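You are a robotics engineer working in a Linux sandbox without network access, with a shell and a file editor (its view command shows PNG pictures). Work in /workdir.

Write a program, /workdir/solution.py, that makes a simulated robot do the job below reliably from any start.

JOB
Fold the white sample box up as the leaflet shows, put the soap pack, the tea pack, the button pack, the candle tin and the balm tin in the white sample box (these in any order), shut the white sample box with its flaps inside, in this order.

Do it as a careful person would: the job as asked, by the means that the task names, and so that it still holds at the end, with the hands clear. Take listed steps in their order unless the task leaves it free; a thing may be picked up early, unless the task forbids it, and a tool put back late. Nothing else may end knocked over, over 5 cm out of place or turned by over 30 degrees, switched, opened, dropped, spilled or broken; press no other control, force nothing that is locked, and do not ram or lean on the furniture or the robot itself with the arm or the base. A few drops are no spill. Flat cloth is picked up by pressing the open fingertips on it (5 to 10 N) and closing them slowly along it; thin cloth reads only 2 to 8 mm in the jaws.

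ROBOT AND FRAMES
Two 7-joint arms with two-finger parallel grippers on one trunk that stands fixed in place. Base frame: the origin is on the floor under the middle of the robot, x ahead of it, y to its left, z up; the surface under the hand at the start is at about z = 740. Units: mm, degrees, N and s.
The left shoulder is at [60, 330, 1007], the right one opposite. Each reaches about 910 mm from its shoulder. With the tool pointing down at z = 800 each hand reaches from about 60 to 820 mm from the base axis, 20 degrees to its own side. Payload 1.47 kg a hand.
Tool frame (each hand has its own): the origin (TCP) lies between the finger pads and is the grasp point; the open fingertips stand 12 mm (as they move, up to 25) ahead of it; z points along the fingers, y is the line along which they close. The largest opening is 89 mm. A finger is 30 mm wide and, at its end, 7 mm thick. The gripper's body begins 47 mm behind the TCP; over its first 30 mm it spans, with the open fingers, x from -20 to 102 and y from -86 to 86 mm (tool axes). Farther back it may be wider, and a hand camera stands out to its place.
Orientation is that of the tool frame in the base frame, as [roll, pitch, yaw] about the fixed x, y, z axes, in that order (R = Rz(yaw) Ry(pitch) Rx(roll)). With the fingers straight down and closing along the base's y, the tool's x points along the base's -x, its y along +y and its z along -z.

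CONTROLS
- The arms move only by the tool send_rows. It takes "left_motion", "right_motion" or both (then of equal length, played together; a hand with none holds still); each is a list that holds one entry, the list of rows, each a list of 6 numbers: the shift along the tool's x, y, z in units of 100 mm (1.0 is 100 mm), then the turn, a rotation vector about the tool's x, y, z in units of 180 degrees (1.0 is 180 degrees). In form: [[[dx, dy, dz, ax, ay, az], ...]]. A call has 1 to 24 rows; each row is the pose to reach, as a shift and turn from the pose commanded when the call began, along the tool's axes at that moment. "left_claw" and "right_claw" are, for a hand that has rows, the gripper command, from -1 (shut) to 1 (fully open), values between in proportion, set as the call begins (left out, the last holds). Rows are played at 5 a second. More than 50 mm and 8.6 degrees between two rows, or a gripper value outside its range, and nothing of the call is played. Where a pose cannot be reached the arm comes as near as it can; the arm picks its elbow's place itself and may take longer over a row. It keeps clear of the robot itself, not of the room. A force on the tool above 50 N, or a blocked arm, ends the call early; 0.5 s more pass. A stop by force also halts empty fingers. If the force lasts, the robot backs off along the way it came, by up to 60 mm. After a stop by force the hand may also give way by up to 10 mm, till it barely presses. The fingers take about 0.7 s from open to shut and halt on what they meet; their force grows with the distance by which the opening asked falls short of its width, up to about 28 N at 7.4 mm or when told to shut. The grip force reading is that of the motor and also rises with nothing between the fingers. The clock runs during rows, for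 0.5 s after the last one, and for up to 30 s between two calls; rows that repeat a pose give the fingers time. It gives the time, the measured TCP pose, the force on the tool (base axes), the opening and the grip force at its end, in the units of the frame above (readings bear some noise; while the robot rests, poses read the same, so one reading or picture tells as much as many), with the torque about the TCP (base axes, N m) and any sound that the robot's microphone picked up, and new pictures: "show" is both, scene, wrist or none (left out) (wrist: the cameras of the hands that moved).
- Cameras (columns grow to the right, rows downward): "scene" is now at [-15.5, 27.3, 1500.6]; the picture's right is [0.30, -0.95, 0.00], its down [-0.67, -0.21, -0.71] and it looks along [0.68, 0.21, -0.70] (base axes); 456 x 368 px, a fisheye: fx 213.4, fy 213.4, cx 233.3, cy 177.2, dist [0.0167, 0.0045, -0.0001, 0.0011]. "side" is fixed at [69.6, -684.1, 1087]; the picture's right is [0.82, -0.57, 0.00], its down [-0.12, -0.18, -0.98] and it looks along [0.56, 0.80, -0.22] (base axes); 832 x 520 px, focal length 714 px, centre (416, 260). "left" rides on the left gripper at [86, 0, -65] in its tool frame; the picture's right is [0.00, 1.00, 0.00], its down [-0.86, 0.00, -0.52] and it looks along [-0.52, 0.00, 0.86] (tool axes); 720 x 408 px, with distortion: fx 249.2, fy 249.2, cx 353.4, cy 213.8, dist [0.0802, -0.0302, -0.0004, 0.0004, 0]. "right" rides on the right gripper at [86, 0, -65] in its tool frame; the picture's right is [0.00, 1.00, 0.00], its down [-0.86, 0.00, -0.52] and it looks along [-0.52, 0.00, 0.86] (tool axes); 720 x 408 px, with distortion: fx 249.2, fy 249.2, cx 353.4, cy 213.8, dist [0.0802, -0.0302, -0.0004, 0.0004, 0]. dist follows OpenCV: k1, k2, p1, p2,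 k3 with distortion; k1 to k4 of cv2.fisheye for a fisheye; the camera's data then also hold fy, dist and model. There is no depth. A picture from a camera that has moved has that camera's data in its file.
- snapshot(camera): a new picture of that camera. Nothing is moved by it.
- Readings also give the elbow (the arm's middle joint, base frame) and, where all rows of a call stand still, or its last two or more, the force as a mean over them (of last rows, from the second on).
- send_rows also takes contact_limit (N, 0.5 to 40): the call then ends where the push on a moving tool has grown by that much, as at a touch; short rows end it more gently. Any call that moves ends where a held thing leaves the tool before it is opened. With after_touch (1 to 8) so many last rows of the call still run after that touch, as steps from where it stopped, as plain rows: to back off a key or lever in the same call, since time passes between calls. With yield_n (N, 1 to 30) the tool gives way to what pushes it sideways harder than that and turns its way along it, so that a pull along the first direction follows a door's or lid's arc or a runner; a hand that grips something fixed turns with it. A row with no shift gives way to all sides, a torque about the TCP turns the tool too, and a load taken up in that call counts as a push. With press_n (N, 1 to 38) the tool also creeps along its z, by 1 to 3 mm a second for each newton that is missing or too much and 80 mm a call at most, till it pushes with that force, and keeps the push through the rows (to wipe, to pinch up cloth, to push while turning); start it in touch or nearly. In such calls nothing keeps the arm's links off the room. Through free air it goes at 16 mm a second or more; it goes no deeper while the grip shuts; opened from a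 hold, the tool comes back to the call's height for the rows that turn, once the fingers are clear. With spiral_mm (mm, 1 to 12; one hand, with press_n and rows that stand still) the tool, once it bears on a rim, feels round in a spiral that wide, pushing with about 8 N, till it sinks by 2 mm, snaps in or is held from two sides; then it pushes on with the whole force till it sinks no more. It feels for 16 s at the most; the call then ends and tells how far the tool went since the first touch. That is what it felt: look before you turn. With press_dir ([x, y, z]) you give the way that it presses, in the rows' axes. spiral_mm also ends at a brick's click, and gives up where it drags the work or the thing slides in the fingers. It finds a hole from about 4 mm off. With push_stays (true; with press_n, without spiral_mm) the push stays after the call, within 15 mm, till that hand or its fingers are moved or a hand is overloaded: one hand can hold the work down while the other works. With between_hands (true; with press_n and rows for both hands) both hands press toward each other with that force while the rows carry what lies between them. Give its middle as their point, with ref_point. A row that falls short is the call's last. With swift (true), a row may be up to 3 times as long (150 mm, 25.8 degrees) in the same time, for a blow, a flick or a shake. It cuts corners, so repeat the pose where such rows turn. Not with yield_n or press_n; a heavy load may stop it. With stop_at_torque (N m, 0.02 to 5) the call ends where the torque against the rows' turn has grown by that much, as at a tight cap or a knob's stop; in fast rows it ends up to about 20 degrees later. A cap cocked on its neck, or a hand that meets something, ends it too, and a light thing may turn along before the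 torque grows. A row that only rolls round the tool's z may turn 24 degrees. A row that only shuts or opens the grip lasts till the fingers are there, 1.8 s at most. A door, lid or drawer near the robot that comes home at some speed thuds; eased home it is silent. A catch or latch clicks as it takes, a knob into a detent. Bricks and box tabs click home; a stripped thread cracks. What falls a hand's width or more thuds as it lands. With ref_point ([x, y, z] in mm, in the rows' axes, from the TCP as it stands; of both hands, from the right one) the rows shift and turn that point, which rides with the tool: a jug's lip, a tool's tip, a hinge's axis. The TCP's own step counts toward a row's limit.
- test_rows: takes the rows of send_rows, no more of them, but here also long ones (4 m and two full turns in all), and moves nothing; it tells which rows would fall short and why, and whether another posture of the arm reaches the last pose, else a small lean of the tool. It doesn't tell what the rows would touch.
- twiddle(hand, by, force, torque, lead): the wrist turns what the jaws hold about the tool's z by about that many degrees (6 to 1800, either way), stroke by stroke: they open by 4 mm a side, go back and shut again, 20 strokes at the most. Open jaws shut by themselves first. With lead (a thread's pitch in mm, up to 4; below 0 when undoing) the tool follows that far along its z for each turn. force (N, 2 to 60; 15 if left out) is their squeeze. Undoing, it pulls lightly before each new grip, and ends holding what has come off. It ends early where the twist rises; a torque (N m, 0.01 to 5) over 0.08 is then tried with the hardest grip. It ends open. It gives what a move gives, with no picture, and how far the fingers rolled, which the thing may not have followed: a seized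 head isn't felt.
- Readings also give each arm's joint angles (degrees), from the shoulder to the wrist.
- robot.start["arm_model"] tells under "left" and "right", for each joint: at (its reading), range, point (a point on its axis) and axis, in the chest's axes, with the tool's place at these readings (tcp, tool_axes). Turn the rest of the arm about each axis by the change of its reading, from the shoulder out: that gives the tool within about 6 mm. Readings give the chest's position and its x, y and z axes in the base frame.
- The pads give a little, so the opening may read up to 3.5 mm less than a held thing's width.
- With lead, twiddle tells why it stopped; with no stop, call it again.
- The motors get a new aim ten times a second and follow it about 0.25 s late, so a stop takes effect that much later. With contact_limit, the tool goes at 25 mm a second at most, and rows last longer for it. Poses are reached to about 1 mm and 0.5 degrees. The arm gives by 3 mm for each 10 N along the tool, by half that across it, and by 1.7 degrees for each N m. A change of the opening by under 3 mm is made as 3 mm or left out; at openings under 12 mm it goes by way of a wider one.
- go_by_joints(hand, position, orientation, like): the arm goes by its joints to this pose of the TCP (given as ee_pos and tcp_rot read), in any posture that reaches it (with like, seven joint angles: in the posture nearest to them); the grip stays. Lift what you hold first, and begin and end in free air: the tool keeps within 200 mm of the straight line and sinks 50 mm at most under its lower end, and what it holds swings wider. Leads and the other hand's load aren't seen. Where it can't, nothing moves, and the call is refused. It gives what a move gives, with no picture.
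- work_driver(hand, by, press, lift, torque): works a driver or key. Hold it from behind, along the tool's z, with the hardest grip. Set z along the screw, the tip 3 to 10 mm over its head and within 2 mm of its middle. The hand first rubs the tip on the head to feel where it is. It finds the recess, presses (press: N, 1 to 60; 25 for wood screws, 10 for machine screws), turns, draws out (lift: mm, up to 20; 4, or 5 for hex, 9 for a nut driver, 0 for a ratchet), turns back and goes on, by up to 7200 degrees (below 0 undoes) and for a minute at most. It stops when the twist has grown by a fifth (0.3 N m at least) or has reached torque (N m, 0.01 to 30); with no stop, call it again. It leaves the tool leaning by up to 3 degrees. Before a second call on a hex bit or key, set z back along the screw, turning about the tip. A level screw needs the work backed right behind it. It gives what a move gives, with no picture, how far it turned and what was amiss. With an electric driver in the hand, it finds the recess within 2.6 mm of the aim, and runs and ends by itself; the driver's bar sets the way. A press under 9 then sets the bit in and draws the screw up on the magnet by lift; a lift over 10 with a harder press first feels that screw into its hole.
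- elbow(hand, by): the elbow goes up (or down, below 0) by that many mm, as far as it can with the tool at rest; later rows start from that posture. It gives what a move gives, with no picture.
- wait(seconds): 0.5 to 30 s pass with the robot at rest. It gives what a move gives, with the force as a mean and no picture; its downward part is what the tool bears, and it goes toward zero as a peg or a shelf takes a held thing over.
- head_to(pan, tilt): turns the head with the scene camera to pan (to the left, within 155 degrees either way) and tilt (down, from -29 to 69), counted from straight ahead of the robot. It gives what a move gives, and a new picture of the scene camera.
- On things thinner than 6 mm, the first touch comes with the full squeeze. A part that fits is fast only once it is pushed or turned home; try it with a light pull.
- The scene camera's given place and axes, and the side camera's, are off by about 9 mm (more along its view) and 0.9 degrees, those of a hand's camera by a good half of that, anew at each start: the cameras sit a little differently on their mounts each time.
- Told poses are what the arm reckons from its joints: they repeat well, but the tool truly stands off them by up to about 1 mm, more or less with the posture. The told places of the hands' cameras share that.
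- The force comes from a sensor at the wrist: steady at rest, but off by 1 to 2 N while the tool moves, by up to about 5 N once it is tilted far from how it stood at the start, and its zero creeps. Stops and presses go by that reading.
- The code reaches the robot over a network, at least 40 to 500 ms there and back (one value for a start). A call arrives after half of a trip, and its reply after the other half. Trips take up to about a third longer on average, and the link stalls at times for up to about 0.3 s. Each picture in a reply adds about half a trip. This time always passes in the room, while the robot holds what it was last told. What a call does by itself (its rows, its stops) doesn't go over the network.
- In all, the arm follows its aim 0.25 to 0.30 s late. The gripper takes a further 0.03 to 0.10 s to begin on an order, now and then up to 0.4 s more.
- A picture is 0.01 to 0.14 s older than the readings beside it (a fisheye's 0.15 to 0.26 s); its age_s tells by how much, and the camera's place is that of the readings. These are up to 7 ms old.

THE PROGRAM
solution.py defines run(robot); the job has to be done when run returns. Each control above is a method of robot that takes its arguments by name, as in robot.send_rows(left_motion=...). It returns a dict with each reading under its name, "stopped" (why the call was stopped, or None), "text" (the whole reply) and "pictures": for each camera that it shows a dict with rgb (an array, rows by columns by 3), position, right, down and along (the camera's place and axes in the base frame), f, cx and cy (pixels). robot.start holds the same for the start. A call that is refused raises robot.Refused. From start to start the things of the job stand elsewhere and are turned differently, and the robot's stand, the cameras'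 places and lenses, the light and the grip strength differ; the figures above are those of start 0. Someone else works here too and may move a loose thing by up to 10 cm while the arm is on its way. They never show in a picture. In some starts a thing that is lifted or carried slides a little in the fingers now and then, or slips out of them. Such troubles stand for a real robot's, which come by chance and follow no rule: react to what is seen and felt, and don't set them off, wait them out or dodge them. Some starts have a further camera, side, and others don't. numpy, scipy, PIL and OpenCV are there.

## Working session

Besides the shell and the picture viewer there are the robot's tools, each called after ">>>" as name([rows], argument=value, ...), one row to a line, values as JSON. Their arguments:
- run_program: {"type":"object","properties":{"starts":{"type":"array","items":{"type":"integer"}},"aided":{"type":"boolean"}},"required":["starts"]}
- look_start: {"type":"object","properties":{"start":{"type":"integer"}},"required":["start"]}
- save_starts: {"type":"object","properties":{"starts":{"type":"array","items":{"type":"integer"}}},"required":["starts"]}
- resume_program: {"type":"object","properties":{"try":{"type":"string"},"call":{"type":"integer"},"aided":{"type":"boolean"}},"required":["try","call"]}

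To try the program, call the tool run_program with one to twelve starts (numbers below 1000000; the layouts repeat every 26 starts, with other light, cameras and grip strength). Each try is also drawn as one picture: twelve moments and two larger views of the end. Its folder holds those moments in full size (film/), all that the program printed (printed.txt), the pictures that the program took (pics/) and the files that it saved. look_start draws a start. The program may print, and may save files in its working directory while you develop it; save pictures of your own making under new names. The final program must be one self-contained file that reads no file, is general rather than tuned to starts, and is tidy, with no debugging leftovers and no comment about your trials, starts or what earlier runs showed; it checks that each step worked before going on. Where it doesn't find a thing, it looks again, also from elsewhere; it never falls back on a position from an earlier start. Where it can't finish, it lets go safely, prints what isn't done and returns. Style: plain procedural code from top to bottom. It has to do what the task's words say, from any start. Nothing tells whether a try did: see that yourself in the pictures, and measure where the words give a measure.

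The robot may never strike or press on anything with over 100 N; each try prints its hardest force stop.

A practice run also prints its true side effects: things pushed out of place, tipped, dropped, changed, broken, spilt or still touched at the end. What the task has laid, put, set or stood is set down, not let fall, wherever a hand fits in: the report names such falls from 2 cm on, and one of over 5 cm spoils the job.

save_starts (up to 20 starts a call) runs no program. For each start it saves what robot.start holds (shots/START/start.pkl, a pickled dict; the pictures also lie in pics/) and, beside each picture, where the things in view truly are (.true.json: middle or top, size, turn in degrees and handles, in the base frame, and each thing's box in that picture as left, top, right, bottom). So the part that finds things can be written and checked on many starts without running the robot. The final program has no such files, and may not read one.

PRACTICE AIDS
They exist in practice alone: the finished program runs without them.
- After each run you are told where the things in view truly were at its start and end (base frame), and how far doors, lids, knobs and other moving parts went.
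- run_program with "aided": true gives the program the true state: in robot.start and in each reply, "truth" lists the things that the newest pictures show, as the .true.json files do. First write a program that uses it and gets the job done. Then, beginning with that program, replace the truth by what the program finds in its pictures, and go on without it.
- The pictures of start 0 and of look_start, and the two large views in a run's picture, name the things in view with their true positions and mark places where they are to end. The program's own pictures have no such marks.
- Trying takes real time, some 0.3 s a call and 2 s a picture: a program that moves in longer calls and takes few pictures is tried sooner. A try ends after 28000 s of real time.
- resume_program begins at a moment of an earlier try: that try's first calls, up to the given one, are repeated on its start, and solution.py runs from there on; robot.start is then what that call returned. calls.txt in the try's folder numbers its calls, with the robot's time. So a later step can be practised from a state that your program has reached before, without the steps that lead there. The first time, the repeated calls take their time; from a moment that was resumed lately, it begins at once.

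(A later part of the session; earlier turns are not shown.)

```bash
cd /workdir/src; wc -l *.py; grep -n "crease('flap'" -n *.py; grep -n "def fold_lid_flaps" -A60 e_fold.py f_pack.py | head -120
```

```text
  132 a_head.py
  292 b_see.py
   17 build.py
  254 c_move.py
  394 d_things.py
  456 e_fold.py
  247 f_pack.py
   73 z_dev.py
 1865 total
e_fold.py:396:    crease('flap', L, R, (0, 155), -90, 46.3, 140, 84)
e_fold.py:389:def fold_lid_flaps():
e_fold.py-390-    """Crease the lid's two wings and its flap while the lid still lies flat."""
e_fold.py-391-    travel(L, tool((-140, 215, 140), 180))
e_fold.py-392-    crease(('wing', -1), L, R, (52, 215), -56, 46, 148, 88)
e_fold.py-393-    crease(('wing', 1), R, L, (-52, 215), 90, 46, 148, 88)
e_fold.py-394-    move(R, tool((80, 100, 130), -45), tool((0, -50, 130), -90))
e_fold.py-395-    travel(L, tool((0, 330, 140), 90))
e_fold.py-396-    crease('flap', L, R, (0, 155), -90, 46.3, 140, 84)
e_fold.py-397-
e_fold.py-398-
e_fold.py-399-def look_into_box():
e_fold.py-400-    """Measure the tray's place from over its front wall, from where the camera also sees what lies in it."""
e_fold.py-401-    for _ in range(2):
e_fold.py-402-        hover(R, tool((0, -20, 150), -90))
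e_fold.py-403-        set_jaws(R, 0)
e_fold.py-404-        pics = measure_box(R)
e_fold.py-405-        if np.linalg.norm(fingertip(R) - (0, -20, 150)) < 25:
e_fold.py-406-            break
e_fold.py-407-    return pics
e_fold.py-408-
e_fold.py-409-
e_fold.py-410-def push_back_wall(angles):
e_fold.py-411-    """Push the lid from behind, so that the back wall goes through these angles."""
e_fold.py-412-    move(L, *[on_panel('back', 175, a, 35) for a in angles], step=15)
e_fold.py-413-
e_fold.py-414-
e_fold.py-415-def raise_back():
e_fold.py-416-    """Lift the lid by its flap, then push it and the back wall upright from behind."""
e_fold.py-417-    hinge = np.array([0, 76.5, CARD / 2])
e_fold.py-418-
e_fold.py-419-    def on_flap(angle, out=0):
e_fold.py-420-        point = np.array([0, 275.5, 26]) + out * toward(90) * 0.1 + out * UP
e_fold.py-421-        return tool(hinge + about((1, 0, 0), angle) @ (point - hinge), 0, 6 - angle, lean_to=90)
e_fold.py-422-
e_fold.py-423-    hover(R, tool((0, -110, 120), -90))
e_fold.py-424-    measure_box(R, L)
e_fold.py-425-    for _ in range(3):
e_fold.py-426-        move(R, tool((0, -65, 90), -90, 20, HEEL), tool((0, -35, 7), -90, 20, HEEL), step=30)
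e_fold.py-427-        pin(R, 10)
e_fold.py-428-        move(L, on_flap(0, 70), on_flap(0, 28), jaws=40)
e_fold.py-429-        move(L, on_flap(0), contact_limit=4)
e_fold.py-430-        set_jaws(L, 0)
e_fold.py-431-        move(L, *[on_flap(a) for a in np.linspace(5, 56, 12)])
e_fold.py-432-        trace_hands('lifted %.1f' % opening(L), L, R)  #T
e_fold.py-433-        act('wait', seconds=4)
e_fold.py-434-        move(L, *[on_flap(a) for a in (49, 42, 34, 26)])
e_fold.py-435-        set_jaws(L, 40)
e_fold.py-436-        move(L, on_flap(26, 55), tool((0, 290, 180), 45), tool((0, 310, 150), 90, 35, TOE), jaws=40)
e_fold.py-437-        S['folds']['back'] = seen_fold(look(L, R), 'back', [16, 25, 8, 0])
e_fold.py-438-        trace('back', S['folds']['back'])  #T
e_fold.py-439-        if S['folds']['back'] > 8:
e_fold.py-440-            break
e_fold.py-441-    else:
e_fold.py-442-        raise Trouble('the lid would not lift')
e_fold.py-443-    move(L, tool((0, 295, 25), 90, 35, TOE), tool((0, 255, 25), 90, 35, TOE), jaws=0)
e_fold.py-444-    push_back_wall(np.linspace(10, 94, 15))
e_fold.py-445-    trace_hands('upright', L, R, snap=R)  #T
e_fold.py-446-    act('wait', seconds=8)
e_fold.py-447-    push_back_wall(np.linspace(85, 30, 8))
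e_fold.py-448-    move_hands({L: [tool((0, 320, 130), 90, 20, TOE)], R: [tool((0, -65, 90), -90, 20, HEEL)]})
e_fold.py-449-    move(L, tool((0, 340, 200), 90))
```

```bash
cd /workdir/src; sed -i "s/crease('flap', L, R, (0, 155), -90, 46.3, 140, 84)/crease('flap', L, R, (0, 155), -90, 46.3, 128, 79)/" e_fold.py; cat a_head.py; sed -n 1,390p e_fold.py
```

```text
"""Fold the sample box, pack the five things into it and shut it.

The things are set aside, and the blank is slid and turned to where both hands reach it. One hand then pins
the card while the other folds a panel, far enough past its final angle for it to stay as it springs back.
The hands' cameras measure the box anew after each fold. STEPS, at the end, lists the steps in their order.

Units are mm, degrees and N. The box frame has its origin on the table under the middle of the box's
floor, +y toward the lid and +z up. A place is (x, y, yaw) on the table, a pose is (position, rotation).
The tray is the box once its front wall is locked.
"""
import cv2
import numpy as np
from scipy.optimize import least_squares
from scipy.spatial.transform import Rotation

L, R = 'left', 'right'
UP = np.array([0.0, 0.0, 1.0])
CARD = 2.6  # thickness
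BASE = (0, 0, 0)  # the place of the base frame

# Points of the shut fingertips in the tool frame: the middle, the edge away from the camera, the edge under it.
TIP, TOE, HEEL = (0, 0, 24.6), (-15, 0, 24.6), (15, 0, 24.6)

# The things, in the order of packing: length, width, height; colour as log(red/green), log(blue/green) less
# the table's; place in the box and the way that the thing's length lies there.
THINGS = {
    'candle tin': dict(size=(45, 45, 18), tint=(0.45, -0.80), place=(-33, 38), lies=90),
    'balm tin': dict(size=(45, 45, 18), tint=(1.10, 0.05), place=(33, 38), lies=90),
    'soap pack': dict(size=(62, 40, 18), tint=(0.58, 0.19), place=(-37, -23), lies=90),
    'tea pack': dict(size=(56, 44, 18), tint=(-0.27, -0.24), place=(35, -23), lies=90),
    'button pack': dict(size=(50, 36, 17), tint=(-0.20, 0.56), place=(-1, -22), lies=0),
}
CARD_TINT = (0.24, 0.10)


def both_sides(points):
    """An outline that is its own mirror image, from its right half."""
    return points + [(-x, y) for x, y in reversed(points)]


# The panels as they lie flat: parent, a point of the hinge, the way the panel leads from it, outline.
PANELS = {
    'floor': (None, (0, 0), 0, both_sides([(86.5, -76.5), (86.5, 76.5)])),
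    'front': ('floor', (0, -76.5), -90, both_sides([(87, -129.7), (87, -76.5)])),
    'rim': ('front', (0, -129.7), -90, both_sides([(84, -136.4), (84, -129.7)])),
    'inner': ('rim', (0, -136.4), -90, both_sides([(81, -186), (84, -136.4)])),
    'back': ('floor', (0, 76.5), 90, both_sides([(87, 76.5), (87, 129.6)])),
    'lid': ('back', (0, 129.6), 90, both_sides([(83, 129.6), (83, 272.7)])),
    'flap': ('lid', (0, 272.7), 90, both_sides([(78, 272.7), (66, 319)])),
}
for sx in (-1, 1):
    PANELS['side', sx] = ('floor', (86.5 * sx, 0), 90 - 90 * sx,
                          [(x * sx, y) for x, y in ((86.5, -73.2), (139.8, -73.2), (139.8, 73.2), (86.5, 73.2))])
    PANELS['wing', sx] = ('lid', (82 * sx, 215), 90 - 90 * sx,
                          [(x * sx, y) for x, y in ((82, 134.5), (100, 143.5), (114, 160), (127.8, 186),
                                                    (127.8, 249.5), (82, 267.5))])
    for sy in (-1, 1):
        PANELS['ear', sx, sy] = (('side', sx), (113 * sx, 73.2 * sy), 90 * sy,
                                 [(x * sx, y * sy + 0.5) for x, y in ((89, 73.2), (138, 73.2), (138, 113),
                                                                      (128, 133), (89, 133))])
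    PANELS['tab', sx] = ('inner', (0, -186), -90,
                         [(x * sx, y) for x, y in ((30, -186), (66, -186), (64, -189), (32, -189))])

# The flat blank's corners, and the middle of its weight.
FLAT = np.array([(x, y, 0) for panel in PANELS.values() for x, y in panel[3]])
BALANCE = np.array([0.0, 60.0, 0.0])

# What is known so far; run() sets it up.
#   robot, last   the robot and its latest reply         aim     each hand's commanded pose
#   table         the table's height                     mount   each camera's true shift and turn
#   near, right   the table's edges                      room    a map of the room at the table's back
#   work          how far ahead the box is folded        things  each thing's place
#   box, folds    the box's place, its panels' angles    firm    the walls that are locked upright
#   clicks        how many clicks have been heard
S = {}


class Trouble(Exception):
    """A step could not be done."""


class OutOfReach(Trouble):
    """An arm could not follow its path."""


# ---------------------------------------------------------------- geometry

def about(axis, degrees):
    """The matrix of a turn about an axis."""
    axis = np.array(axis, float)
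    return Rotation.from_rotvec(axis / np.linalg.norm(axis) * np.radians(degrees)).as_matrix()


def toward(heading):
    """The level unit vector of a heading."""
    return np.array([np.cos(np.radians(heading)), np.sin(np.radians(heading)), 0.0])


def wrapped(degrees, period=360):
    return (degrees + period / 2) % period - period / 2


def placed(points, where):
    """Points given in the frame of a thing that stands at where = (x, y, yaw), in the base frame."""
    return np.asarray(points, float) @ about(UP, where[2]).T + [where[0], where[1], S['table']]


def in_box_frame(points):
    return (np.asarray(points, float) - placed([0, 0, 0], S['box'])) @ about(UP, S['box'][2])


def in_tray(points):
    """Whether base-frame points lie within the walls of the tray."""
    return np.all(np.abs(in_box_frame(points)[..., :2]) < [86, 76], axis=-1) & bool(S['firm'])


def panel_frames(folds):
    """For each panel the turn and shift that take it from lying flat to its place in the box frame."""
    frames = {}
    for name, (parent, hinge, out, _) in PANELS.items():
        turn, shift = frames.get(parent, (np.eye(3), np.zeros(3)))
        fold = about(np.cross(toward(out), UP), folds.get(name, 0))
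        hinge = np.array([*hinge, CARD / 2])
        frames[name] = turn @ fold, shift + turn @ (hinge - fold @ hinge)
    return frames


def panel_corners(name, frames, height=CARD / 2):
    """A panel's corners in the box frame, at a height within the card."""
    turn, shift = frames[name]
    return np.array([(x, y, height) for x, y in PANELS[name][3]]) @ turn.T + shift


# ---------------------------------------------------------------- bringing the blank to the work place

def drag_blank(shift):
    """Slide the blank by a shift in the base frame, with a fingertip on its middle."""
    middle = placed(BALANCE, S['box'])[:2]
    length = np.linalg.norm(shift)
    hover(L, tool((*middle, 100), -90, frame=BASE))
    move(L, tool((*middle, 9), -90, frame=BASE), jaws=0)
    touch_down(L, 12)
    lean_on(L, 12, -UP)
    position, turn = aim(L)
    stroke = np.r_[shift, 0] * (min(length, 170) * 1.1 + 6) / length
    press(L, [(position + stroke, turn)], 12, -UP, step=9)
    S['box'] = S['box'] + stroke / 1.15


def plan_pushes(where, angle, margin):
    """The ways to turn a blank at where by pushing an end sideways: the finger's path, the turns, the end place."""
    way = np.sign(angle)
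    outline = placed(FLAT, where)
    for x, y in ((-83 * way, -160), (128 * way, 218), (72 * way, 296)):
        pivot = placed((0, BALANCE[1] - 170 ** 2 / (y - BALANCE[1]), 0), where)
        start = placed((x + 23 * np.sign(x), y, 0), where)
        turns = np.linspace(0, angle + way * np.degrees(8 / np.linalg.norm(start - pivot)), 7)
        points = np.vstack([start, placed(BALANCE, where), placed((0, 0, 0), where), outline]) - pivot
        swept = np.array([pivot + points @ about(UP, a).T for a in turns])[..., :2]
        path, reach = swept[:, 0], np.linalg.norm(swept[:, 0] - shoulder(L)[:2], axis=1)
        room = min(path[:, 0].min() - S['near'] - 25, room_at(path).min() - 70, reach.min() - 290, 705 - reach.max(),
                   swept[:, 1, 0].min() - S['near'] - 90, room_at(swept).min() - 10,
                   swept[..., 0].min() - 130, swept[..., 1].min() + 255)
        if room > margin:
            yield path, turns, np.r_[swept[-1, 2], where[2] + angle]


def push_round(path, turns):
    """Set the left fingertips on the table and push the blank's edge along a path. Tells whether they got there."""
    ahead = bearing(L, path[3])
    heading = ahead + wrapped(S['box'][2] + turns[3] - ahead, 180) - turns[3]
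    hover(L, tool((*path[0], 100), heading, frame=BASE))
    move(L, tool((*path[0], 6), heading, frame=BASE), jaws=0)
    touch_down(L, 12)
    offset = aim(L)[0] - tool((*path[0], 0), heading, frame=BASE)[0]
    poses = [tool(np.r_[point, 0] + offset, heading + a, frame=BASE) for point, a in zip(path, turns)]
    return not press(L, poses[1:], 3, -UP, step=10, contact_limit=15)


def turn_blank(goal):
    """Turn the blank toward straight, or first slide it to where there is room for that. Tells whether it turned."""
    shifts = [(0, 0)] + [(x, y) for x in range(-200, 201, 25) for y in range(-240, 241, 40)]
    plans = []
    for angle in {np.clip(-S['box'][2], -most, most) for most in (50, 25)}:
        for shift in shifts:
            for path, turns, end in plan_pushes(S['box'] + [*shift, 0], angle, 15 * any(shift)):
                cost = 150 * any(shift) + np.hypot(*shift) + np.linalg.norm(end[:2] - goal) / 2 - 8 * abs(angle)
                plans.append((cost, shift, path, turns, end))
    if not plans:
        raise Trouble('there is no room to turn the blank')
    _, shift, path, turns, end = min(plans, key=lambda plan: plan[0])
    if any(shift):
        drag_blank(shift)
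    elif push_round(path, turns):
        S['box'] = end
    return not any(shift)


def bring_blank():
    """Bring the blank in front of the robot, its lid to the left, where both hands reach it."""
    stand_by(R)
    goal = np.array([S['work'] + 10, 23.0])
    turned = True
    for _ in range(16):
        if abs(S['box'][2]) > (7 if turned else 3):
            turned = turn_blank(goal)
        elif np.linalg.norm(goal - S['box'][:2]) > 17:
            drag_blank(goal - S['box'][:2])
        else:
            return
        rise(L, 60)
        middle = placed(BALANCE, S['box'])
        hover(L, tool((min(middle[0] + 20, 620), middle[1] - 50, 220), -90, frame=BASE))
        measure_box(L)
    raise Trouble('the blank could not be brought within reach of both hands')


def calibrate():
    """Look at the flat blank from three sides with each hand, to learn how the cameras sit on them."""
    for _ in range(3):
        pics = []
        for hand, views in ((L, ((0, 180, 130, -120), (40, -40, 200, -30), (30, 230, 110, 60))),
                            (R, ((0, -60, 130, 120), (40, 110, 200, 30), (30, -130, 110, -60)))):
            for *point, heading in views:
                hover(hand, tool(point, heading))
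                pics += look(hand)
            stand_by(hand)
        if fit_mounts(pics):
            return
        measure_box(L, R)
        bring_blank()
    raise Trouble('the blank could not be measured')


# ---------------------------------------------------------------- folding

def on_panel(name, radius, angle, lean=0):
    """The pose in which the fingertips' edge bears on the back of a panel folded up by angle."""
    _, hinge, out, _ = PANELS[name]
    cos, sin = np.cos(np.radians(angle)), np.sin(np.radians(angle))
    outward, upward = radius * cos + CARD / 2 * sin, radius * sin - CARD / 2 * cos
    return tool(np.array([*hinge, CARD / 2]) + toward(out) * outward + UP * upward, out, lean, TOE)


def beside(name, distance, height):
    """The pose in which the fingertips' edge stands that far out from a panel's hinge."""
    _, hinge, out, _ = PANELS[name]
    return tool(np.array([*hinge, height]) + toward(out) * distance, out, tip=TOE)


def catch_edge(hand, name, length, newtons):
    """Set the fingertips on the table and against the edge of a flat panel. Tells whether they bear on it."""
    _, hinge, out, _ = PANELS[name]
    move(hand, beside(name, length + 5, 6), step=20)
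    make_good(hand, beside(name, length + 5, 4))
    touch_down(hand, 10)
    trace_hands('touched', hand)  #T
    lean_on(hand, newtons, -toward(out), 7)
    trace_hands('leant', hand)  #T
    return (fingertip(hand, TOE) - [*hinge, 0]) @ toward(out) > length - 14


def lift_edge(hand, name, radius, angle, newtons):
    """Bend up the edge that the fingertips bear against, by their friction on it."""
    inward, start = -toward(PANELS[name][2]), aim(hand)
    press(hand, [shifted(start, inward * radius * (1 - np.cos(a)) + UP * (2 + radius * np.sin(a)))
                 for a in np.radians(np.arange(4, angle + 1, 4))], newtons, inward)


def overfold(name, hand, radius, angle):
    """Push a raised panel over to an angle and hold it there till the crease sets. Tells whether it got that far."""
    move(hand, *[on_panel(name, radius, a) for a in np.linspace(75, angle, 12)])
    far_enough = make_good(hand, on_panel(name, radius, angle))
    trace_hands('over', hand, snap=L if hand == R else R)  #T
    act('wait', seconds=9)
    move(hand, *[on_panel(name, radius, a) for a in np.linspace(angle - 10, 60, 10)])
    return far_enough


def crease(name, worker, holder, hold_at, lean_to, length, angle, rest):
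    """Raise a short panel by its edge while the other hand pins the card, and fold it past upright so that it stays."""
    def holding(height):
        return tool((*hold_at, height), PANELS[name][2] + 180, 18 / abs(toward(lean_to)[1]), lean_to=lean_to)

    for newtons in (14, 16, 18):
        if S['folds'].get(name) == rest:
            return
        move_hands({holder: [holding(85), holding(9)], worker: [beside(name, length + 16, z) for z in (85, 30)]},
                   step=30, jaws=0)
        pin(holder, 32)
        raised = S['folds'].get(name, 0) > 20
        if raised:
            move(worker, beside(name, length + 4, 12))
        elif catch_edge(worker, name, length, newtons):
            lift_edge(worker, name, length, 52, newtons)
            raised = True
        trace_hands('lifted', worker, holder)  #T
        S['box'][:2] = placed([*(fingertip(holder)[:2] - hold_at), 0], S['box'])[:2]
        creased = raised and overfold(name, worker, length - 11, angle)
        move_hands({holder: [holding(95)], worker: [beside(name, 70, 95)]}, step=30)
        S['folds'][name] = rest
        S['folds'][name] = min(seen_fold(measure_box(worker, holder), name, [rest, 30, 0]), rest if creased else 70)
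    if S['folds'][name] != rest:
        raise Trouble('a panel would not fold up')


def fold_sides():
    """Fold both side walls up."""
    travel(L, tool((-120, 0, 140), 180))
    travel(R, tool((120, 0, 140), 0))
    measure_box(L, R)
    for sx, worker, holder in ((1, R, L), (-1, L, R)):
        crease(('side', sx), worker, holder, (-58 * sx, 0), 90 * sx, 53.3, 147, 87)
        S['folds'].update({('ear', sx, sy): -12 for sy in (-1, 1)})


def stand_off():
    """Hold the hands over the two ends of the tray, from where their cameras see all of it."""
    move_hands({L: [tool((0, 130, 100), 90)], R: [tool((0, -130, 100), -90)]}, jaws=0)


def fold_ear(sx, sy):
    """Sweep an ear inward, well past square, while the other hand pins the box's floor.

    The sweep begins low and with the hand leaning away, or the side would tip in and dig the ear into the card.
    """
    worker, holder = (L, R) if sy > 0 else (R, L)
    name = 'ear', sx, sy

    def sweeping(angle, lift=0):
        cos, sin = np.cos(np.radians(angle)), np.sin(np.radians(angle))
        radius, lean, height = (np.interp(angle, [40, 80], ends) for ends in ((56, 40), (20, 0), (7.5, 16)))
        point = sx * (88.5 - radius * sin + 15.5 * cos), sy * (73.2 + radius * cos + 15.5 * sin), height + lift
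        return tool(point, 90 * sy, lean, lean_to=90 - 90 * sx)

    def holding(height):
        return tool((-56 * sx, -40 * sy, height), -90 * sy)

    for attempt in range(3):
        stand_off()
        move_hands({holder: [holding(80), holding(7)], worker: [sweeping(-50, 75), sweeping(-50, 55)]}, step=30)
        pin(holder, 20)
        stuck = (move(worker, sweeping(-50), contact_limit=4)
                 or move(worker, *[sweeping(a) for a in np.linspace(-35, 152, 18)], contact_limit=9 + 3 * attempt))
        trace_hands('ear', worker, holder)  #T
        if not stuck:
            act('wait', seconds=6)
            move(worker, *[sweeping(a) for a in np.linspace(140, 65, 7)])
        rise(worker, 70)
        rise(holder, 70)
        stand_off()
        S['folds'][name] = 90
        if seen_fold(measure_box(L, R), name, [90, 20, 0, -20]) == 90 and not stuck:
            return
        S['folds'][name] = 0
    raise Trouble('an ear would not fold in')


def fold_ears():
    """Fold the four ears of the side walls in."""
    move(R, tool((120, -100, 130), -45), tool((60, -200, 130), -90))
    travel(L, tool((0, 150, 140), 90))
    for sx, sy in ((1, 1), (-1, 1), (-1, -1), (1, -1)):
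        if S['folds']['ear', sx, sy] != 90:
            fold_ear(sx, sy)


def square_sides():
    """Nudge both sides upright, so that the ears lie low enough for the front wall to roll over them."""
    for way, step in (([(130, 95), (130, 35)], 40), ([(97, 35)] * 10, 6), ([(112, 35), (130, 95)], 30)):
        move_hands({L: [tool((-x, 12, z), 90) for x, z in way], R: [tool((x, -12, z), -90) for x, z in way]}, step=step)
    stand_off()
    pics = measure_box(L, R)
    if any(seen_fold(pics, ('side', sx), [87, 30, 0]) < 87 for sx in (-1, 1)):
        raise Trouble('a side does not stand upright')


def scoop_front():
    """Get the fingertips under the front wall: lift its edge, then push in so that it climbs up them.

    The push is light, so that the whole wall rises a little: then it gives at the lower of its top's two creases.
    """
    move(R, beside('front', 122, 30))
    catch_edge(R, 'front', 112, 12)
    trace_hands('caught', R, L, snap=R)  #T
    lift_edge(R, 'front', 72, 32, 9)
    trace_hands('arch', R, L, snap=R)  #T
    move(R, *[tool((0, y, height), -90, tip=TOE) for y, height in ((-168, 40), (-158, 44), (-147, 49))], step=3)
    trace_hands('edge', R, L, snap=R)  #T
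    move(R, *[tool((0, y, height), -90, lean, TOE)
              for y, height, lean in ((-146, 48, 0), (-145, 45, 10), (-145, 46, 20), (-144, 50, 30))], step=3)
    trace_hands('plough', R, L, snap=R)  #T


def raise_front():
    """Raise the front wall and bend its top over the ears. Tells whether the hand then felt it spring back."""
    def bending(angle):
        cos, sin = np.cos(np.radians(angle)), np.sin(np.radians(angle))
        point = 0, -76.5 + 44 * sin - CARD / 2 * cos, 54.5 + 44 * cos + CARD / 2 * sin
        return tool(point, -90, 28 - 0.26 * angle, TOE)

    scoop_front()
    move(R, *[on_panel('front', radius, a, 30) for a, radius in ((45, 87), (55, 91), (70, 94), (90, 94))], step=8)
    trace_hands('up', R, L, snap=R)  #T
    move(R, *[bending(a) for a in (30, 60, 80, 88)], step=6)
    trace_hands('bent', R, L, snap=R)  #T
    bent = act('wait', seconds=6)['right_force'][2] > 2
    move(R, *[tool((0, y, z), -90, tip=TOE) for y, z in ((-50, 85), (-90, 95), (-140, 85))], step=15)
    return bent


def roll_front():
    """Push the inner wall over and down with one finger and close on it, while the other backs the front wall.

    The hand leans so that the load bends that finger the way it is stiff. Tells whether the wall went down.
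    """
    def straddling(y, height, width, lean):
        return tool((0, y, height), 0, lean, np.add(open_tip(width), (0, -width / 2, 0)), lean_to=-90)

    first, last = (66, 66) if S['folds'].get('inner') else (82, 76)
    move(R, straddling(-150, 82, 56, 34), jaws=56)
    move(R, *[straddling(y, height, 56, 34) for y, height in ((-140, first), (-72, first), (-37, last))], step=8)
    for y, height, width, lean in ((-32, 62, 53, 24), (-31, 50, 50, 18), (-34, 39, 46, 14), (-40, 29, 40, 8),
                                   (-49, 21, 30, 3), (-58, 19, 21, 0)):
        for _ in range(2):
            if not move(R, straddling(y, height, width, lean), jaws=width, step=4):
                break
        trace_hands('roll %.0f' % opening(R), R, snap=R)  #T
        if np.linalg.norm(force(R)) > 20:
            return False
    S['folds'].update(rim=56, inner=55)
    return opening(R) < 29 and force(R)[2] < 8


def on_front_wall(height):
    """The pose in which the jaws straddle the upright front wall."""
    return tool((0, -73.2, height), 0)


def pinch_front():
    """Pinch the inner wall to the front wall. Its tabs drag on the floor: lifting the tray a little frees them."""
    for _ in range(4):
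        move(R, on_front_wall(22), jaws=min(opening(R) + 10, 31))
        if move(R, on_front_wall(10), contact_limit=8):
            return False
        set_jaws(R, 0)
        for height in (10, 14, 18, 22, 26):
            if opening(R) > 12:
                move(R, *[on_front_wall(height)] * 6)
                trace_hands('drawn %.1f' % opening(R), R, snap=R)  #T
        move(R, on_front_wall(10), step=4)
        trace_hands('pinched %.1f' % opening(R), R, snap=R)  #T
        if opening(R) < 12:
            return opening(R) > 6
        set_jaws(R, opening(R) + 6)
    return False


def lock_front():
    """Pinch the front wall, and press on its top till both tabs click into the floor."""
    for _ in range(3):
        if not pinch_front():
            return False
        set_jaws(R, 22)
        rise(R, 75)
        move(R, on_front_wall(66), jaws=0)
        if not move(R, on_front_wall(50), contact_limit=2):
            return False
        trace_hands('top', R)  #T
        pin(R, 30)
        trace_hands('pressed %d' % S['clicks'], R, snap=R)  #T
        rise(R, 75)
        if S['clicks'] >= 2:
            return True
        move(R, on_front_wall(62), jaws=31)
    return False


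def fold_front():
    """Raise the front wall, roll it over the ears and lock it, while the left hand pins the floor."""
    for _ in range(4):
        move_hands({L: [tool((0, 45, z), 90, 20, HEEL) for z in (90, 7)],
                    R: [beside('front', 125, z) for z in (90, 85)]}, step=30, jaws=0)
        pin(L, 28)
        S['clicks'] = 0
        if not S['folds'].get('front') and raise_front():
            S['folds'].update(front=50, rim=40)
        rolled = S['folds'].get('front') and roll_front()
        move(L, tool((0, 45, 70), 90, 20, HEEL), tool((0, 200, 120), 90), step=25)
        if rolled and lock_front():
            break
        set_jaws(R, 60)
        rise(R, 110)
        hover(R, tool((0, -200, 130), -90))
        measure_box(L, R)
    else:
        raise Trouble('the front wall would not roll over and lock')
    S['folds'].update({'front': 90, 'rim': 84, 'inner': 96, ('side', -1): 89, ('side', 1): 89})
    S['firm'] = ['front', ('side', -1), ('side', 1)]
    move(R, tool((60, -150, 120), -20))
    measure_box(R, L)


def shift_tray(where):
    """Slide the tray by its front wall."""
    for _ in range(3):
        move(R, on_front_wall(90), on_front_wall(62), jaws=35)
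        if not move(R, on_front_wall(15), contact_limit=4):
            set_jaws(R, 0)
            S['box'] = np.array(where, float)
            move(R, on_front_wall(15), step=20)
            set_jaws(R, 25)
        rise(R, 90)
        move_hands({R: [tool((80, -60, 120), 0)], L: [tool((0, 260, 130), 90)]}, jaws=0)
        measure_box(R, L)
        if np.all(np.abs(S['box'] - where) < [10, 10, 3]):
            return
    raise Trouble('the tray could not be moved')


def fold_lid_flaps():
    """Crease the lid's two wings and its flap while the lid still lies flat."""
```

```bash
cd /workdir/src; cat f_pack.py; cat z_dev.py; cat build.py
```

```text
# ---------------------------------------------------------------- packing and shutting

def lies_in_box(name):
    """Look into the tray, from another side too if need be. Tells whether the thing lies there."""
    for x in (0, 80, -80):
        move(R, tool((x, -20, 150), -90), jaws=0)
        where, share = fit_thing(look(R)[0], name, placed([*THINGS[name]['place'], 0], S['box']))
        trace_thing(name, where, share)  #T
        if share > 0.25 and in_tray(where):
            S['things'][name] = where
            return True
    return False


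def clear_of_walls(name):
    """Whether a thing in the tray leaves room for the lid's wings and flap."""
    x, y, _ = in_box_frame(placed(thing_corners(name), S['things'][name])).T
    return np.abs(x).max() < 81 and y.min() > -64


def spot_before_wall(name):
    """A spot on the table before the front wall, clear of the other things and in line with the thing's place."""
    xs = THINGS[name]['place'][0] + np.arange(-140, 181, 10)
    xs = xs[(-105 < xs) & (xs < 165)]
    spots = placed([(x, -135, 0) for x in xs], S['box'])[:, :2]
    room = np.minimum(clearance(spots, neighbours(name)), 48)
    return spots[np.argmax(10 * room - np.abs(xs - THINGS[name]['place'][0]))]


def lift_in(name, wanted):
    """Carry a thing up to the front wall and over it, and set it down in the tray. Tells whether that went well.

    Before the wall it is touched down once: if it has slid in the fingers, it is left there to be taken anew.
    """
    grasp = pick_up(name, wanted)
    if not grasp:
        return False
    _, heading, _, width, high = grasp
    lay, spot, place = S['things'][name], spot_before_wall(name), placed((*THINGS[name]['place'], 0), S['box'])
    square = S['box'][2] + wanted

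    def held(where, lift):
        return grasp_pose(where, square, 0, width, high + lift)

    if in_tray(lay):
        arrived = not move(R, grasp_pose(lay, heading, 0, width, high + 30), held(place, 30), step=20)
    else:
        arrived = (carry(name, grasp, spot, square) and lower(R) < high + 8.5
                   and not move(R, held(spot, 69), held(place, 69), held(place, 30), step=30) and opening(R) > 12)
    set_down(R)
    rise(R, 75, step=20)
    look_into_box()
    if arrived and lies_in_box(name) and clear_of_walls(name):
        return True
    locate(name)
    return False


def put_in(name):
    """Put a thing in its place in the tray. One that has fallen in and cannot be taken again is left as it lies."""
    wanted = -THINGS[name]['lies']
    for attempt in range(10):
        if attempt > 4 and in_tray(S['things'][name]) and is_flat(name, look_down(name, S['things'][name])):
            return
        if choose_grasp(name, wanted)[0] < 0 and attempt % 2 == 0:
            set_aside(name)
        elif lift_in(name, wanted):
            return
    raise Trouble(f'the {name} could not be put in')


def part_packs():
    """Open the fingers between the first two packs, to make room for the third."""
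    move(R, tool((-1, -23, 90), -90), tool((-1, -23, 28), -90), jaws=0)
    if not move(R, tool((-1, -23, 14.5), -90), contact_limit=3):
        for width in (18, 30, 41, 52):
            move(R, *[tool((-1, -23, 14.5), -90, tip=open_tip(width))] * 2, jaws=width)
        set_jaws(R, 35)
    rise(R, 90)


def pack():
    """Put the five things in, and at the end look at each once more."""
    look_into_box()
    for name in THINGS:
        if not in_tray(S['things'][name]):
            if name == 'button pack':
                part_packs()
            put_in(name)
    for name in THINGS:
        if not lies_in_box(name):
            locate(name)
            if not in_tray(S['things'][name]):
                put_in(name)
                look_into_box()


def on_lid(angle, radius=75, lean=0):
    """The pose in which the left fingertips' edge bears on the lid, bent over by angle from the upright back wall."""
    turn, shift = panel_frames({'back': 90, 'lid': angle})['lid']
    return tool(turn @ (0, PANELS['lid'][1][1] + radius, 0) + shift, 90, lean, TOE)


def tucking(angle, radius):
    """The pose in which the right fingertips' edge holds the flap bent in under the lid, which stands at angle."""
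    turn, shift = panel_frames({'back': 90, 'lid': angle, 'flap': 107})['flap']
    return tool(turn @ (0, PANELS['flap'][1][1] + radius, 0) + shift, -90, 18, TOE)


def press_lid_home():
    """Press the lid down till its crease has set, and let go of it. Gives the force that this took.

    Only friction holds the lid. So it is first drawn back to where the back wall rests, and then let go slowly.
    """
    move(L, on_lid(77), on_lid(84), on_lid(92), step=5)
    trace_hands('down', L, snap=L)  #T
    pressing = act('wait', seconds=20)['left_force'][2]
    move(L, on_lid(92, 70), step=1)
    trace_hands('drawn back', L, snap=L)  #T
    rise(L, 72, step=0.7)
    rise(L, 150, step=15)
    act('wait', seconds=10)
    return pressing


def shut():
    """Push the lid over with the left hand; the right one steadies the tray, and then tucks the flap in."""
    def in_front(y, height):
        return tool((0, y, height), -90, 18, TOE)

    move(R, in_front(-66, 100), in_front(-66, 68), jaws=0)
    move(R, in_front(-66, 50), contact_limit=2)
    pin(R, 8)
    move(L, tool((0, 320, 130), 90, 20, TOE), on_panel('back', 195, 25, 35), jaws=0)
    push_back_wall(np.linspace(30, 95, 9))
    move(L, on_lid(15, 115, 25), step=10)
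    if move(L, on_lid(30, 100, 15), on_lid(42, 85, 8), on_lid(52), step=8, contact_limit=10):
        raise Trouble('a wing of the lid does not go in')
    trace_hands('lid 52', L, R, snap=L)  #T
    move(R, in_front(-75, 72), in_front(-100, 84), step=10)
    move(L, on_lid(58), on_lid(65), step=5)
    trace_hands('lid 65', L, R, snap=L)  #T
    move(R, tucking(65, 31), step=6)
    trace_hands('pushed', L, R, snap=L)  #T
    if move_hands({L: [on_lid(70), on_lid(75)], R: [tucking(70, 28), tucking(75, 21)]}, step=4, contact_limit=8):
        raise Trouble("the lid's flap does not go in")
    trace_hands('lid 75', L, R, snap=L)  #T
    move(R, in_front(-90, 78), in_front(-160, 110), step=15)
    S['folds'].update({'back': 90, 'lid': 90, 'flap': 88})
    for _ in range(3):
        pressing = press_lid_home()
        angle = seen_fold(look(L, R), 'lid', [90, 82, 70, 55, 40])
        if angle == 90 and pressing < 20:
            stand_by(L)
            stand_by(R)
            trace_box(S['box'], len(look(L, R)))  #T
            return
        if angle < 80:
            S['folds'].update({'back': 70, 'lid': 50})
            break
    raise Trouble('the lid would not stay shut')


# ---------------------------------------------------------------- the job

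def look_round():
    """Find the table, the blank and the five things."""
    first = look(L, R)
    stand_by(L)
    stand_by(R)
    feel_table()
    pics = look(L, R)
    for place in search_box(pics + look('scene'), {}, range(-180, 180, 4)):
        S['box'] = place
        if fit_mounts(first + pics):
            break
    else:
        measure_box(L, R)
    pics += look('scene')
    survey_table(pics)
    S['work'] = max(470, S['near'] + 170)
    survey_things(pics)
    trace('table', S['table'], S['near'], S['right'])  #T


def tray_to_the_right():
    """Slide the tray to the right, so that both hands reach its lid."""
    shift_tray((S['work'], -125, 0))


def let_go():
    """Set down what a hand still holds, open the jaws and lift both hands clear."""
    for hand in (R, L):
        S['aim'].pop(hand, None)
        try:
            if opening(hand) > 25 and S['last'][hand + '_finger_force'] > 8:
                move(hand, shifted(aim(hand), -UP * fingertip(hand)[2]), contact_limit=3)
            set_jaws(hand, opening(hand) + 12)
            rise(hand, 260, step=20)
        except (Trouble, S['robot'].Refused):
            pass


def start_afresh():
    """Bring both arms back to an easy posture, and see where the box is now."""
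    stand_by(R)
    stand_by(L)
    if S['things']:
        measure_box(L, R)


STEPS = [(look_round, 'finding the box and the five things'),
         (clear_the_ground, 'making room for folding'),
         (bring_blank, 'laying the blank within reach'),
         (calibrate, 'measuring the blank'),
         (fold_sides, 'folding the sides up'),
         (fold_ears, 'folding the ears in'),
         (square_sides, 'squaring the sides'),
         (fold_front, 'rolling the front wall over the ears'),
         (tray_to_the_right, 'making room for the lid'),
         (fold_lid_flaps, "folding the lid's wings and flap"),
         (raise_back, 'raising the back wall'),
         (pack, 'packing the five things'),
         (shut, 'shutting the box')]


def run(robot):
    """Do the steps in their order. Each checks its own work, and is tried three times at most."""
    S.update(robot=robot, last=robot.start, table=740.0, box=np.zeros(3), folds={}, firm=[], things={}, aim={},
             clicks=0, mount={camera: np.zeros(6) for camera in (L, R, 'scene')}, room=np.full((150, 250), 99.0))
    for number, (step, _) in dev_steps(enumerate(STEPS)):
        dev_stage(step)  #T
        for attempt in range(3):
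            try:
                if attempt:
                    start_afresh()
                step()
                break
            except (Trouble, robot.Refused) as trouble:
                print('Trouble:', trouble)
                let_go()
        else:
            print('Not done:', ', '.join(words for _, words in STEPS[number:]))
            return
    dev_stage(None)  #T
    print('The box is folded, packed and shut.')

import pickle, base64, time
np.set_printoptions(precision=1, suppress=True, linewidth=200)
import builtins
def print(*a):
    with open('log.txt', 'a') as f: builtins.print(*a, file=f)
    if str(a[0]).startswith(('Trouble', 'Not done', 'The box', 'STOP', 'refused')): builtins.print(*a, '@%d' % CALLS[0])
PRE = 'white sample box'
SHORT = {'left side':'LS','right side':'RS','left front ear':'LF','right front ear':'RF','left back ear':'LB','right back ear':'RB','front wall':'FW','wall top':'WT','inner wall':'IW','back wall':'BW','lid':'LID','left lid wing':'LW','right lid wing':'RW','lid flap':'FL'}
TRUTH = {}; SHOWN = {}; CALLS = [0]
def truth_of(r):
    t = r.get('truth') or []
    if isinstance(t, dict): t = t.get('things', [])
    return {x['name']: x for x in t}
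class Counted:
    def __init__(self, robot): self.r = robot; self.start = robot.start; self.Refused = robot.Refused
    def __getattr__(self, name):
        def f(**kw):
            r = getattr(self.r, name)(**kw); CALLS[0] += 1
            if name == 'snapshot': TRUTH.update(truth_of(r))
            for l in r.get('text', '').split('\n'):
                if l.startswith('heard'): print('  >>', l, '@%d' % CALLS[0])
            return r
        return f
def angles():
    out = []
    for k, v in SHORT.items():
        if PRE+' '+k in TRUTH:
            a = TRUTH[PRE+' '+k]['now']
            if abs(a-SHOWN.get(v, 0)) > 1.2: out.append('%s=%.0f' % (v, a)); SHOWN[v] = a
    return ' '.join(out)
def fine(*keys):
    return ' '.join('%s=%.0f' % (v, TRUTH[PRE+' '+k]['now']) for k, v in SHORT.items() if v in keys and PRE+' '+k in TRUTH)
FINE = True
def trace(*a): print(*[round(float(x), 2) if isinstance(x, (float, np.floating)) else x for x in a])
def trace_stop(why):
    if 'as was asked' not in why: print('STOP @%d' % CALLS[0], why[:110])
def trace_miss(hand, length, angle, options):
    if 'press_n' not in options and (length > 4 or angle > 3 or 'out of reach' in S['last']['text']):
        print('miss @%d' % CALLS[0], hand, round(length, 1), round(angle, 1), np.array(S['last'][hand+'_joint angles']).round(), [l[:160] for l in S['last']['text'].split('\n') if 'out of reach' in l])
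def trace_gap(rows):
    n = len(next(iter(rows.values()))); best = 1e9
    for i in range(n):
        P = [rows[h][i] if h in rows else reading(h) for h in (L, R)]
        A, B = ([p - t[:, 2]*d for d in (60, 120, 180, 240)] for p, t in P)
        best = min(best, min(np.linalg.norm(a-b) for a in A for b in B))
    if best < 125: print('gap %.0f @%d' % (best, CALLS[0]+1))
def trace_box(where, share):
    b = TRUTH.get(PRE)
    print('box', where, '%.2f' % share, '' if not b else 'err %s' % (np.r_[where[:2]-b['centre'][:2], wrapped(where[2]-b['yaw'])]), angles(), '@%d' % CALLS[0])
def trace_thing(name, where, share, *more):
    t = TRUTH.get(name)
    print(name[:6], where, '%.2f' % share, '' if not t or where is None else 'err %s' % np.r_[where[:2]-t['centre'][:2], wrapped(where[2]-t['yaw'], 180)*('pack' in name)], *[round(m) if not isinstance(m, str) else m for m in more], '@%d' % CALLS[0])
def trace_hands(label, *hands, snap=None):
    if snap and AIDED[0]: S['robot'].snapshot(camera=snap)
    print(' ', label, ' '.join('%s %s F%s' % (h[0], fingertip(h), force(h).round()) for h in hands), angles() if snap else '')
AIDED = [False]
def dev_steps(steps):
    AIDED[0] = 'truth' in S['robot'].start
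    S['robot'] = Counted(S['robot'])
    steps = list(steps); names = [s[1][0].__name__ for s in steps]
    if RESUME:
        state = pickle.loads(base64.b64decode(RESUME)); CALLS[0] = state.pop('calls')
        if 'arm_model' not in S['robot'].start: S['robot'].start = dict(S['robot'].start, arm_model=state['arm_model'])
        i = names.index(state.pop('stage')); S.update(state)
    else: i = 0
    return steps[i:names.index(UNTIL)+1 if UNTIL else None]
def dev_stage(step):
    name = step.__name__ if step else 'end'
    print('==', name, '@%d' % CALLS[0], 't=%.0f' % S['last']['time_s'], 'cpu %.0f' % time.process_time())
    state = {k: v for k, v in S.items() if k not in ('robot', 'last')}
    state.update(stage=name, calls=CALLS[0], arm_model=S['robot'].start['arm_model'])
    pickle.dump(state, open('stage_%s.pkl' % name, 'wb'))
"""build.py [final | resume=RUN:stage] [until=stage]"""
import sys, base64, pickle, glob, re
args = dict(a.split('=') if '=' in a else (a, 1) for a in sys.argv[1:])
src = ''.join(open('/workdir/src/'+f).read() for f in ('a_head.py', 'b_see.py', 'c_move.py', 'd_things.py', 'e_fold.py', 'f_pack.py'))
if 'final' in args:
    src = ''.join(l for l in src.splitlines(True) if not l.rstrip().endswith('#T')).replace('dev_steps(enumerate(STEPS))', 'enumerate(STEPS)')
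else:
    blob = None
    if 'resume' in args:
        run, stage = args['resume'].split(':')
        path = glob.glob('/workdir/runs/%s/**/stage_%s.pkl' % (run, stage), recursive=True)[0]
        st = pickle.load(open(path, 'rb')); st['stage'] = args.get('at', st['stage']); blob = base64.b64encode(pickle.dumps(st)).decode()
        print('try', path.split('/')[3], 'call', st['calls'])
    src += open('/workdir/src/z_dev.py').read() + 'RESUME = %r\nUNTIL = %r\n' % (blob, args.get('until'))
    if 'extra' in args: src += open('/workdir/dev/'+args['extra']).read()
compile(src, 'solution.py', 'exec')
open('/workdir/solution.py', 'w').write(src)
```

```bash
cd /workdir/src; sed -i "s/point = np.array(\[0, 275.5, 26\])/point = np.array([0, 277, 26])/; s/0, 6 - angle, lean_to=90)/0, 9 - angle, lean_to=90)/" e_fold.py; grep -n "277, 26\|9 - angle" e_fold.py; python3 build.py
```

```text
420:        point = np.array([0, 277, 26]) + out * toward(90) * 0.1 + out * UP
421:        return tool(hinge + about((1, 0, 0), angle) @ (point - hinge), 0, 9 - angle, lean_to=90)
```

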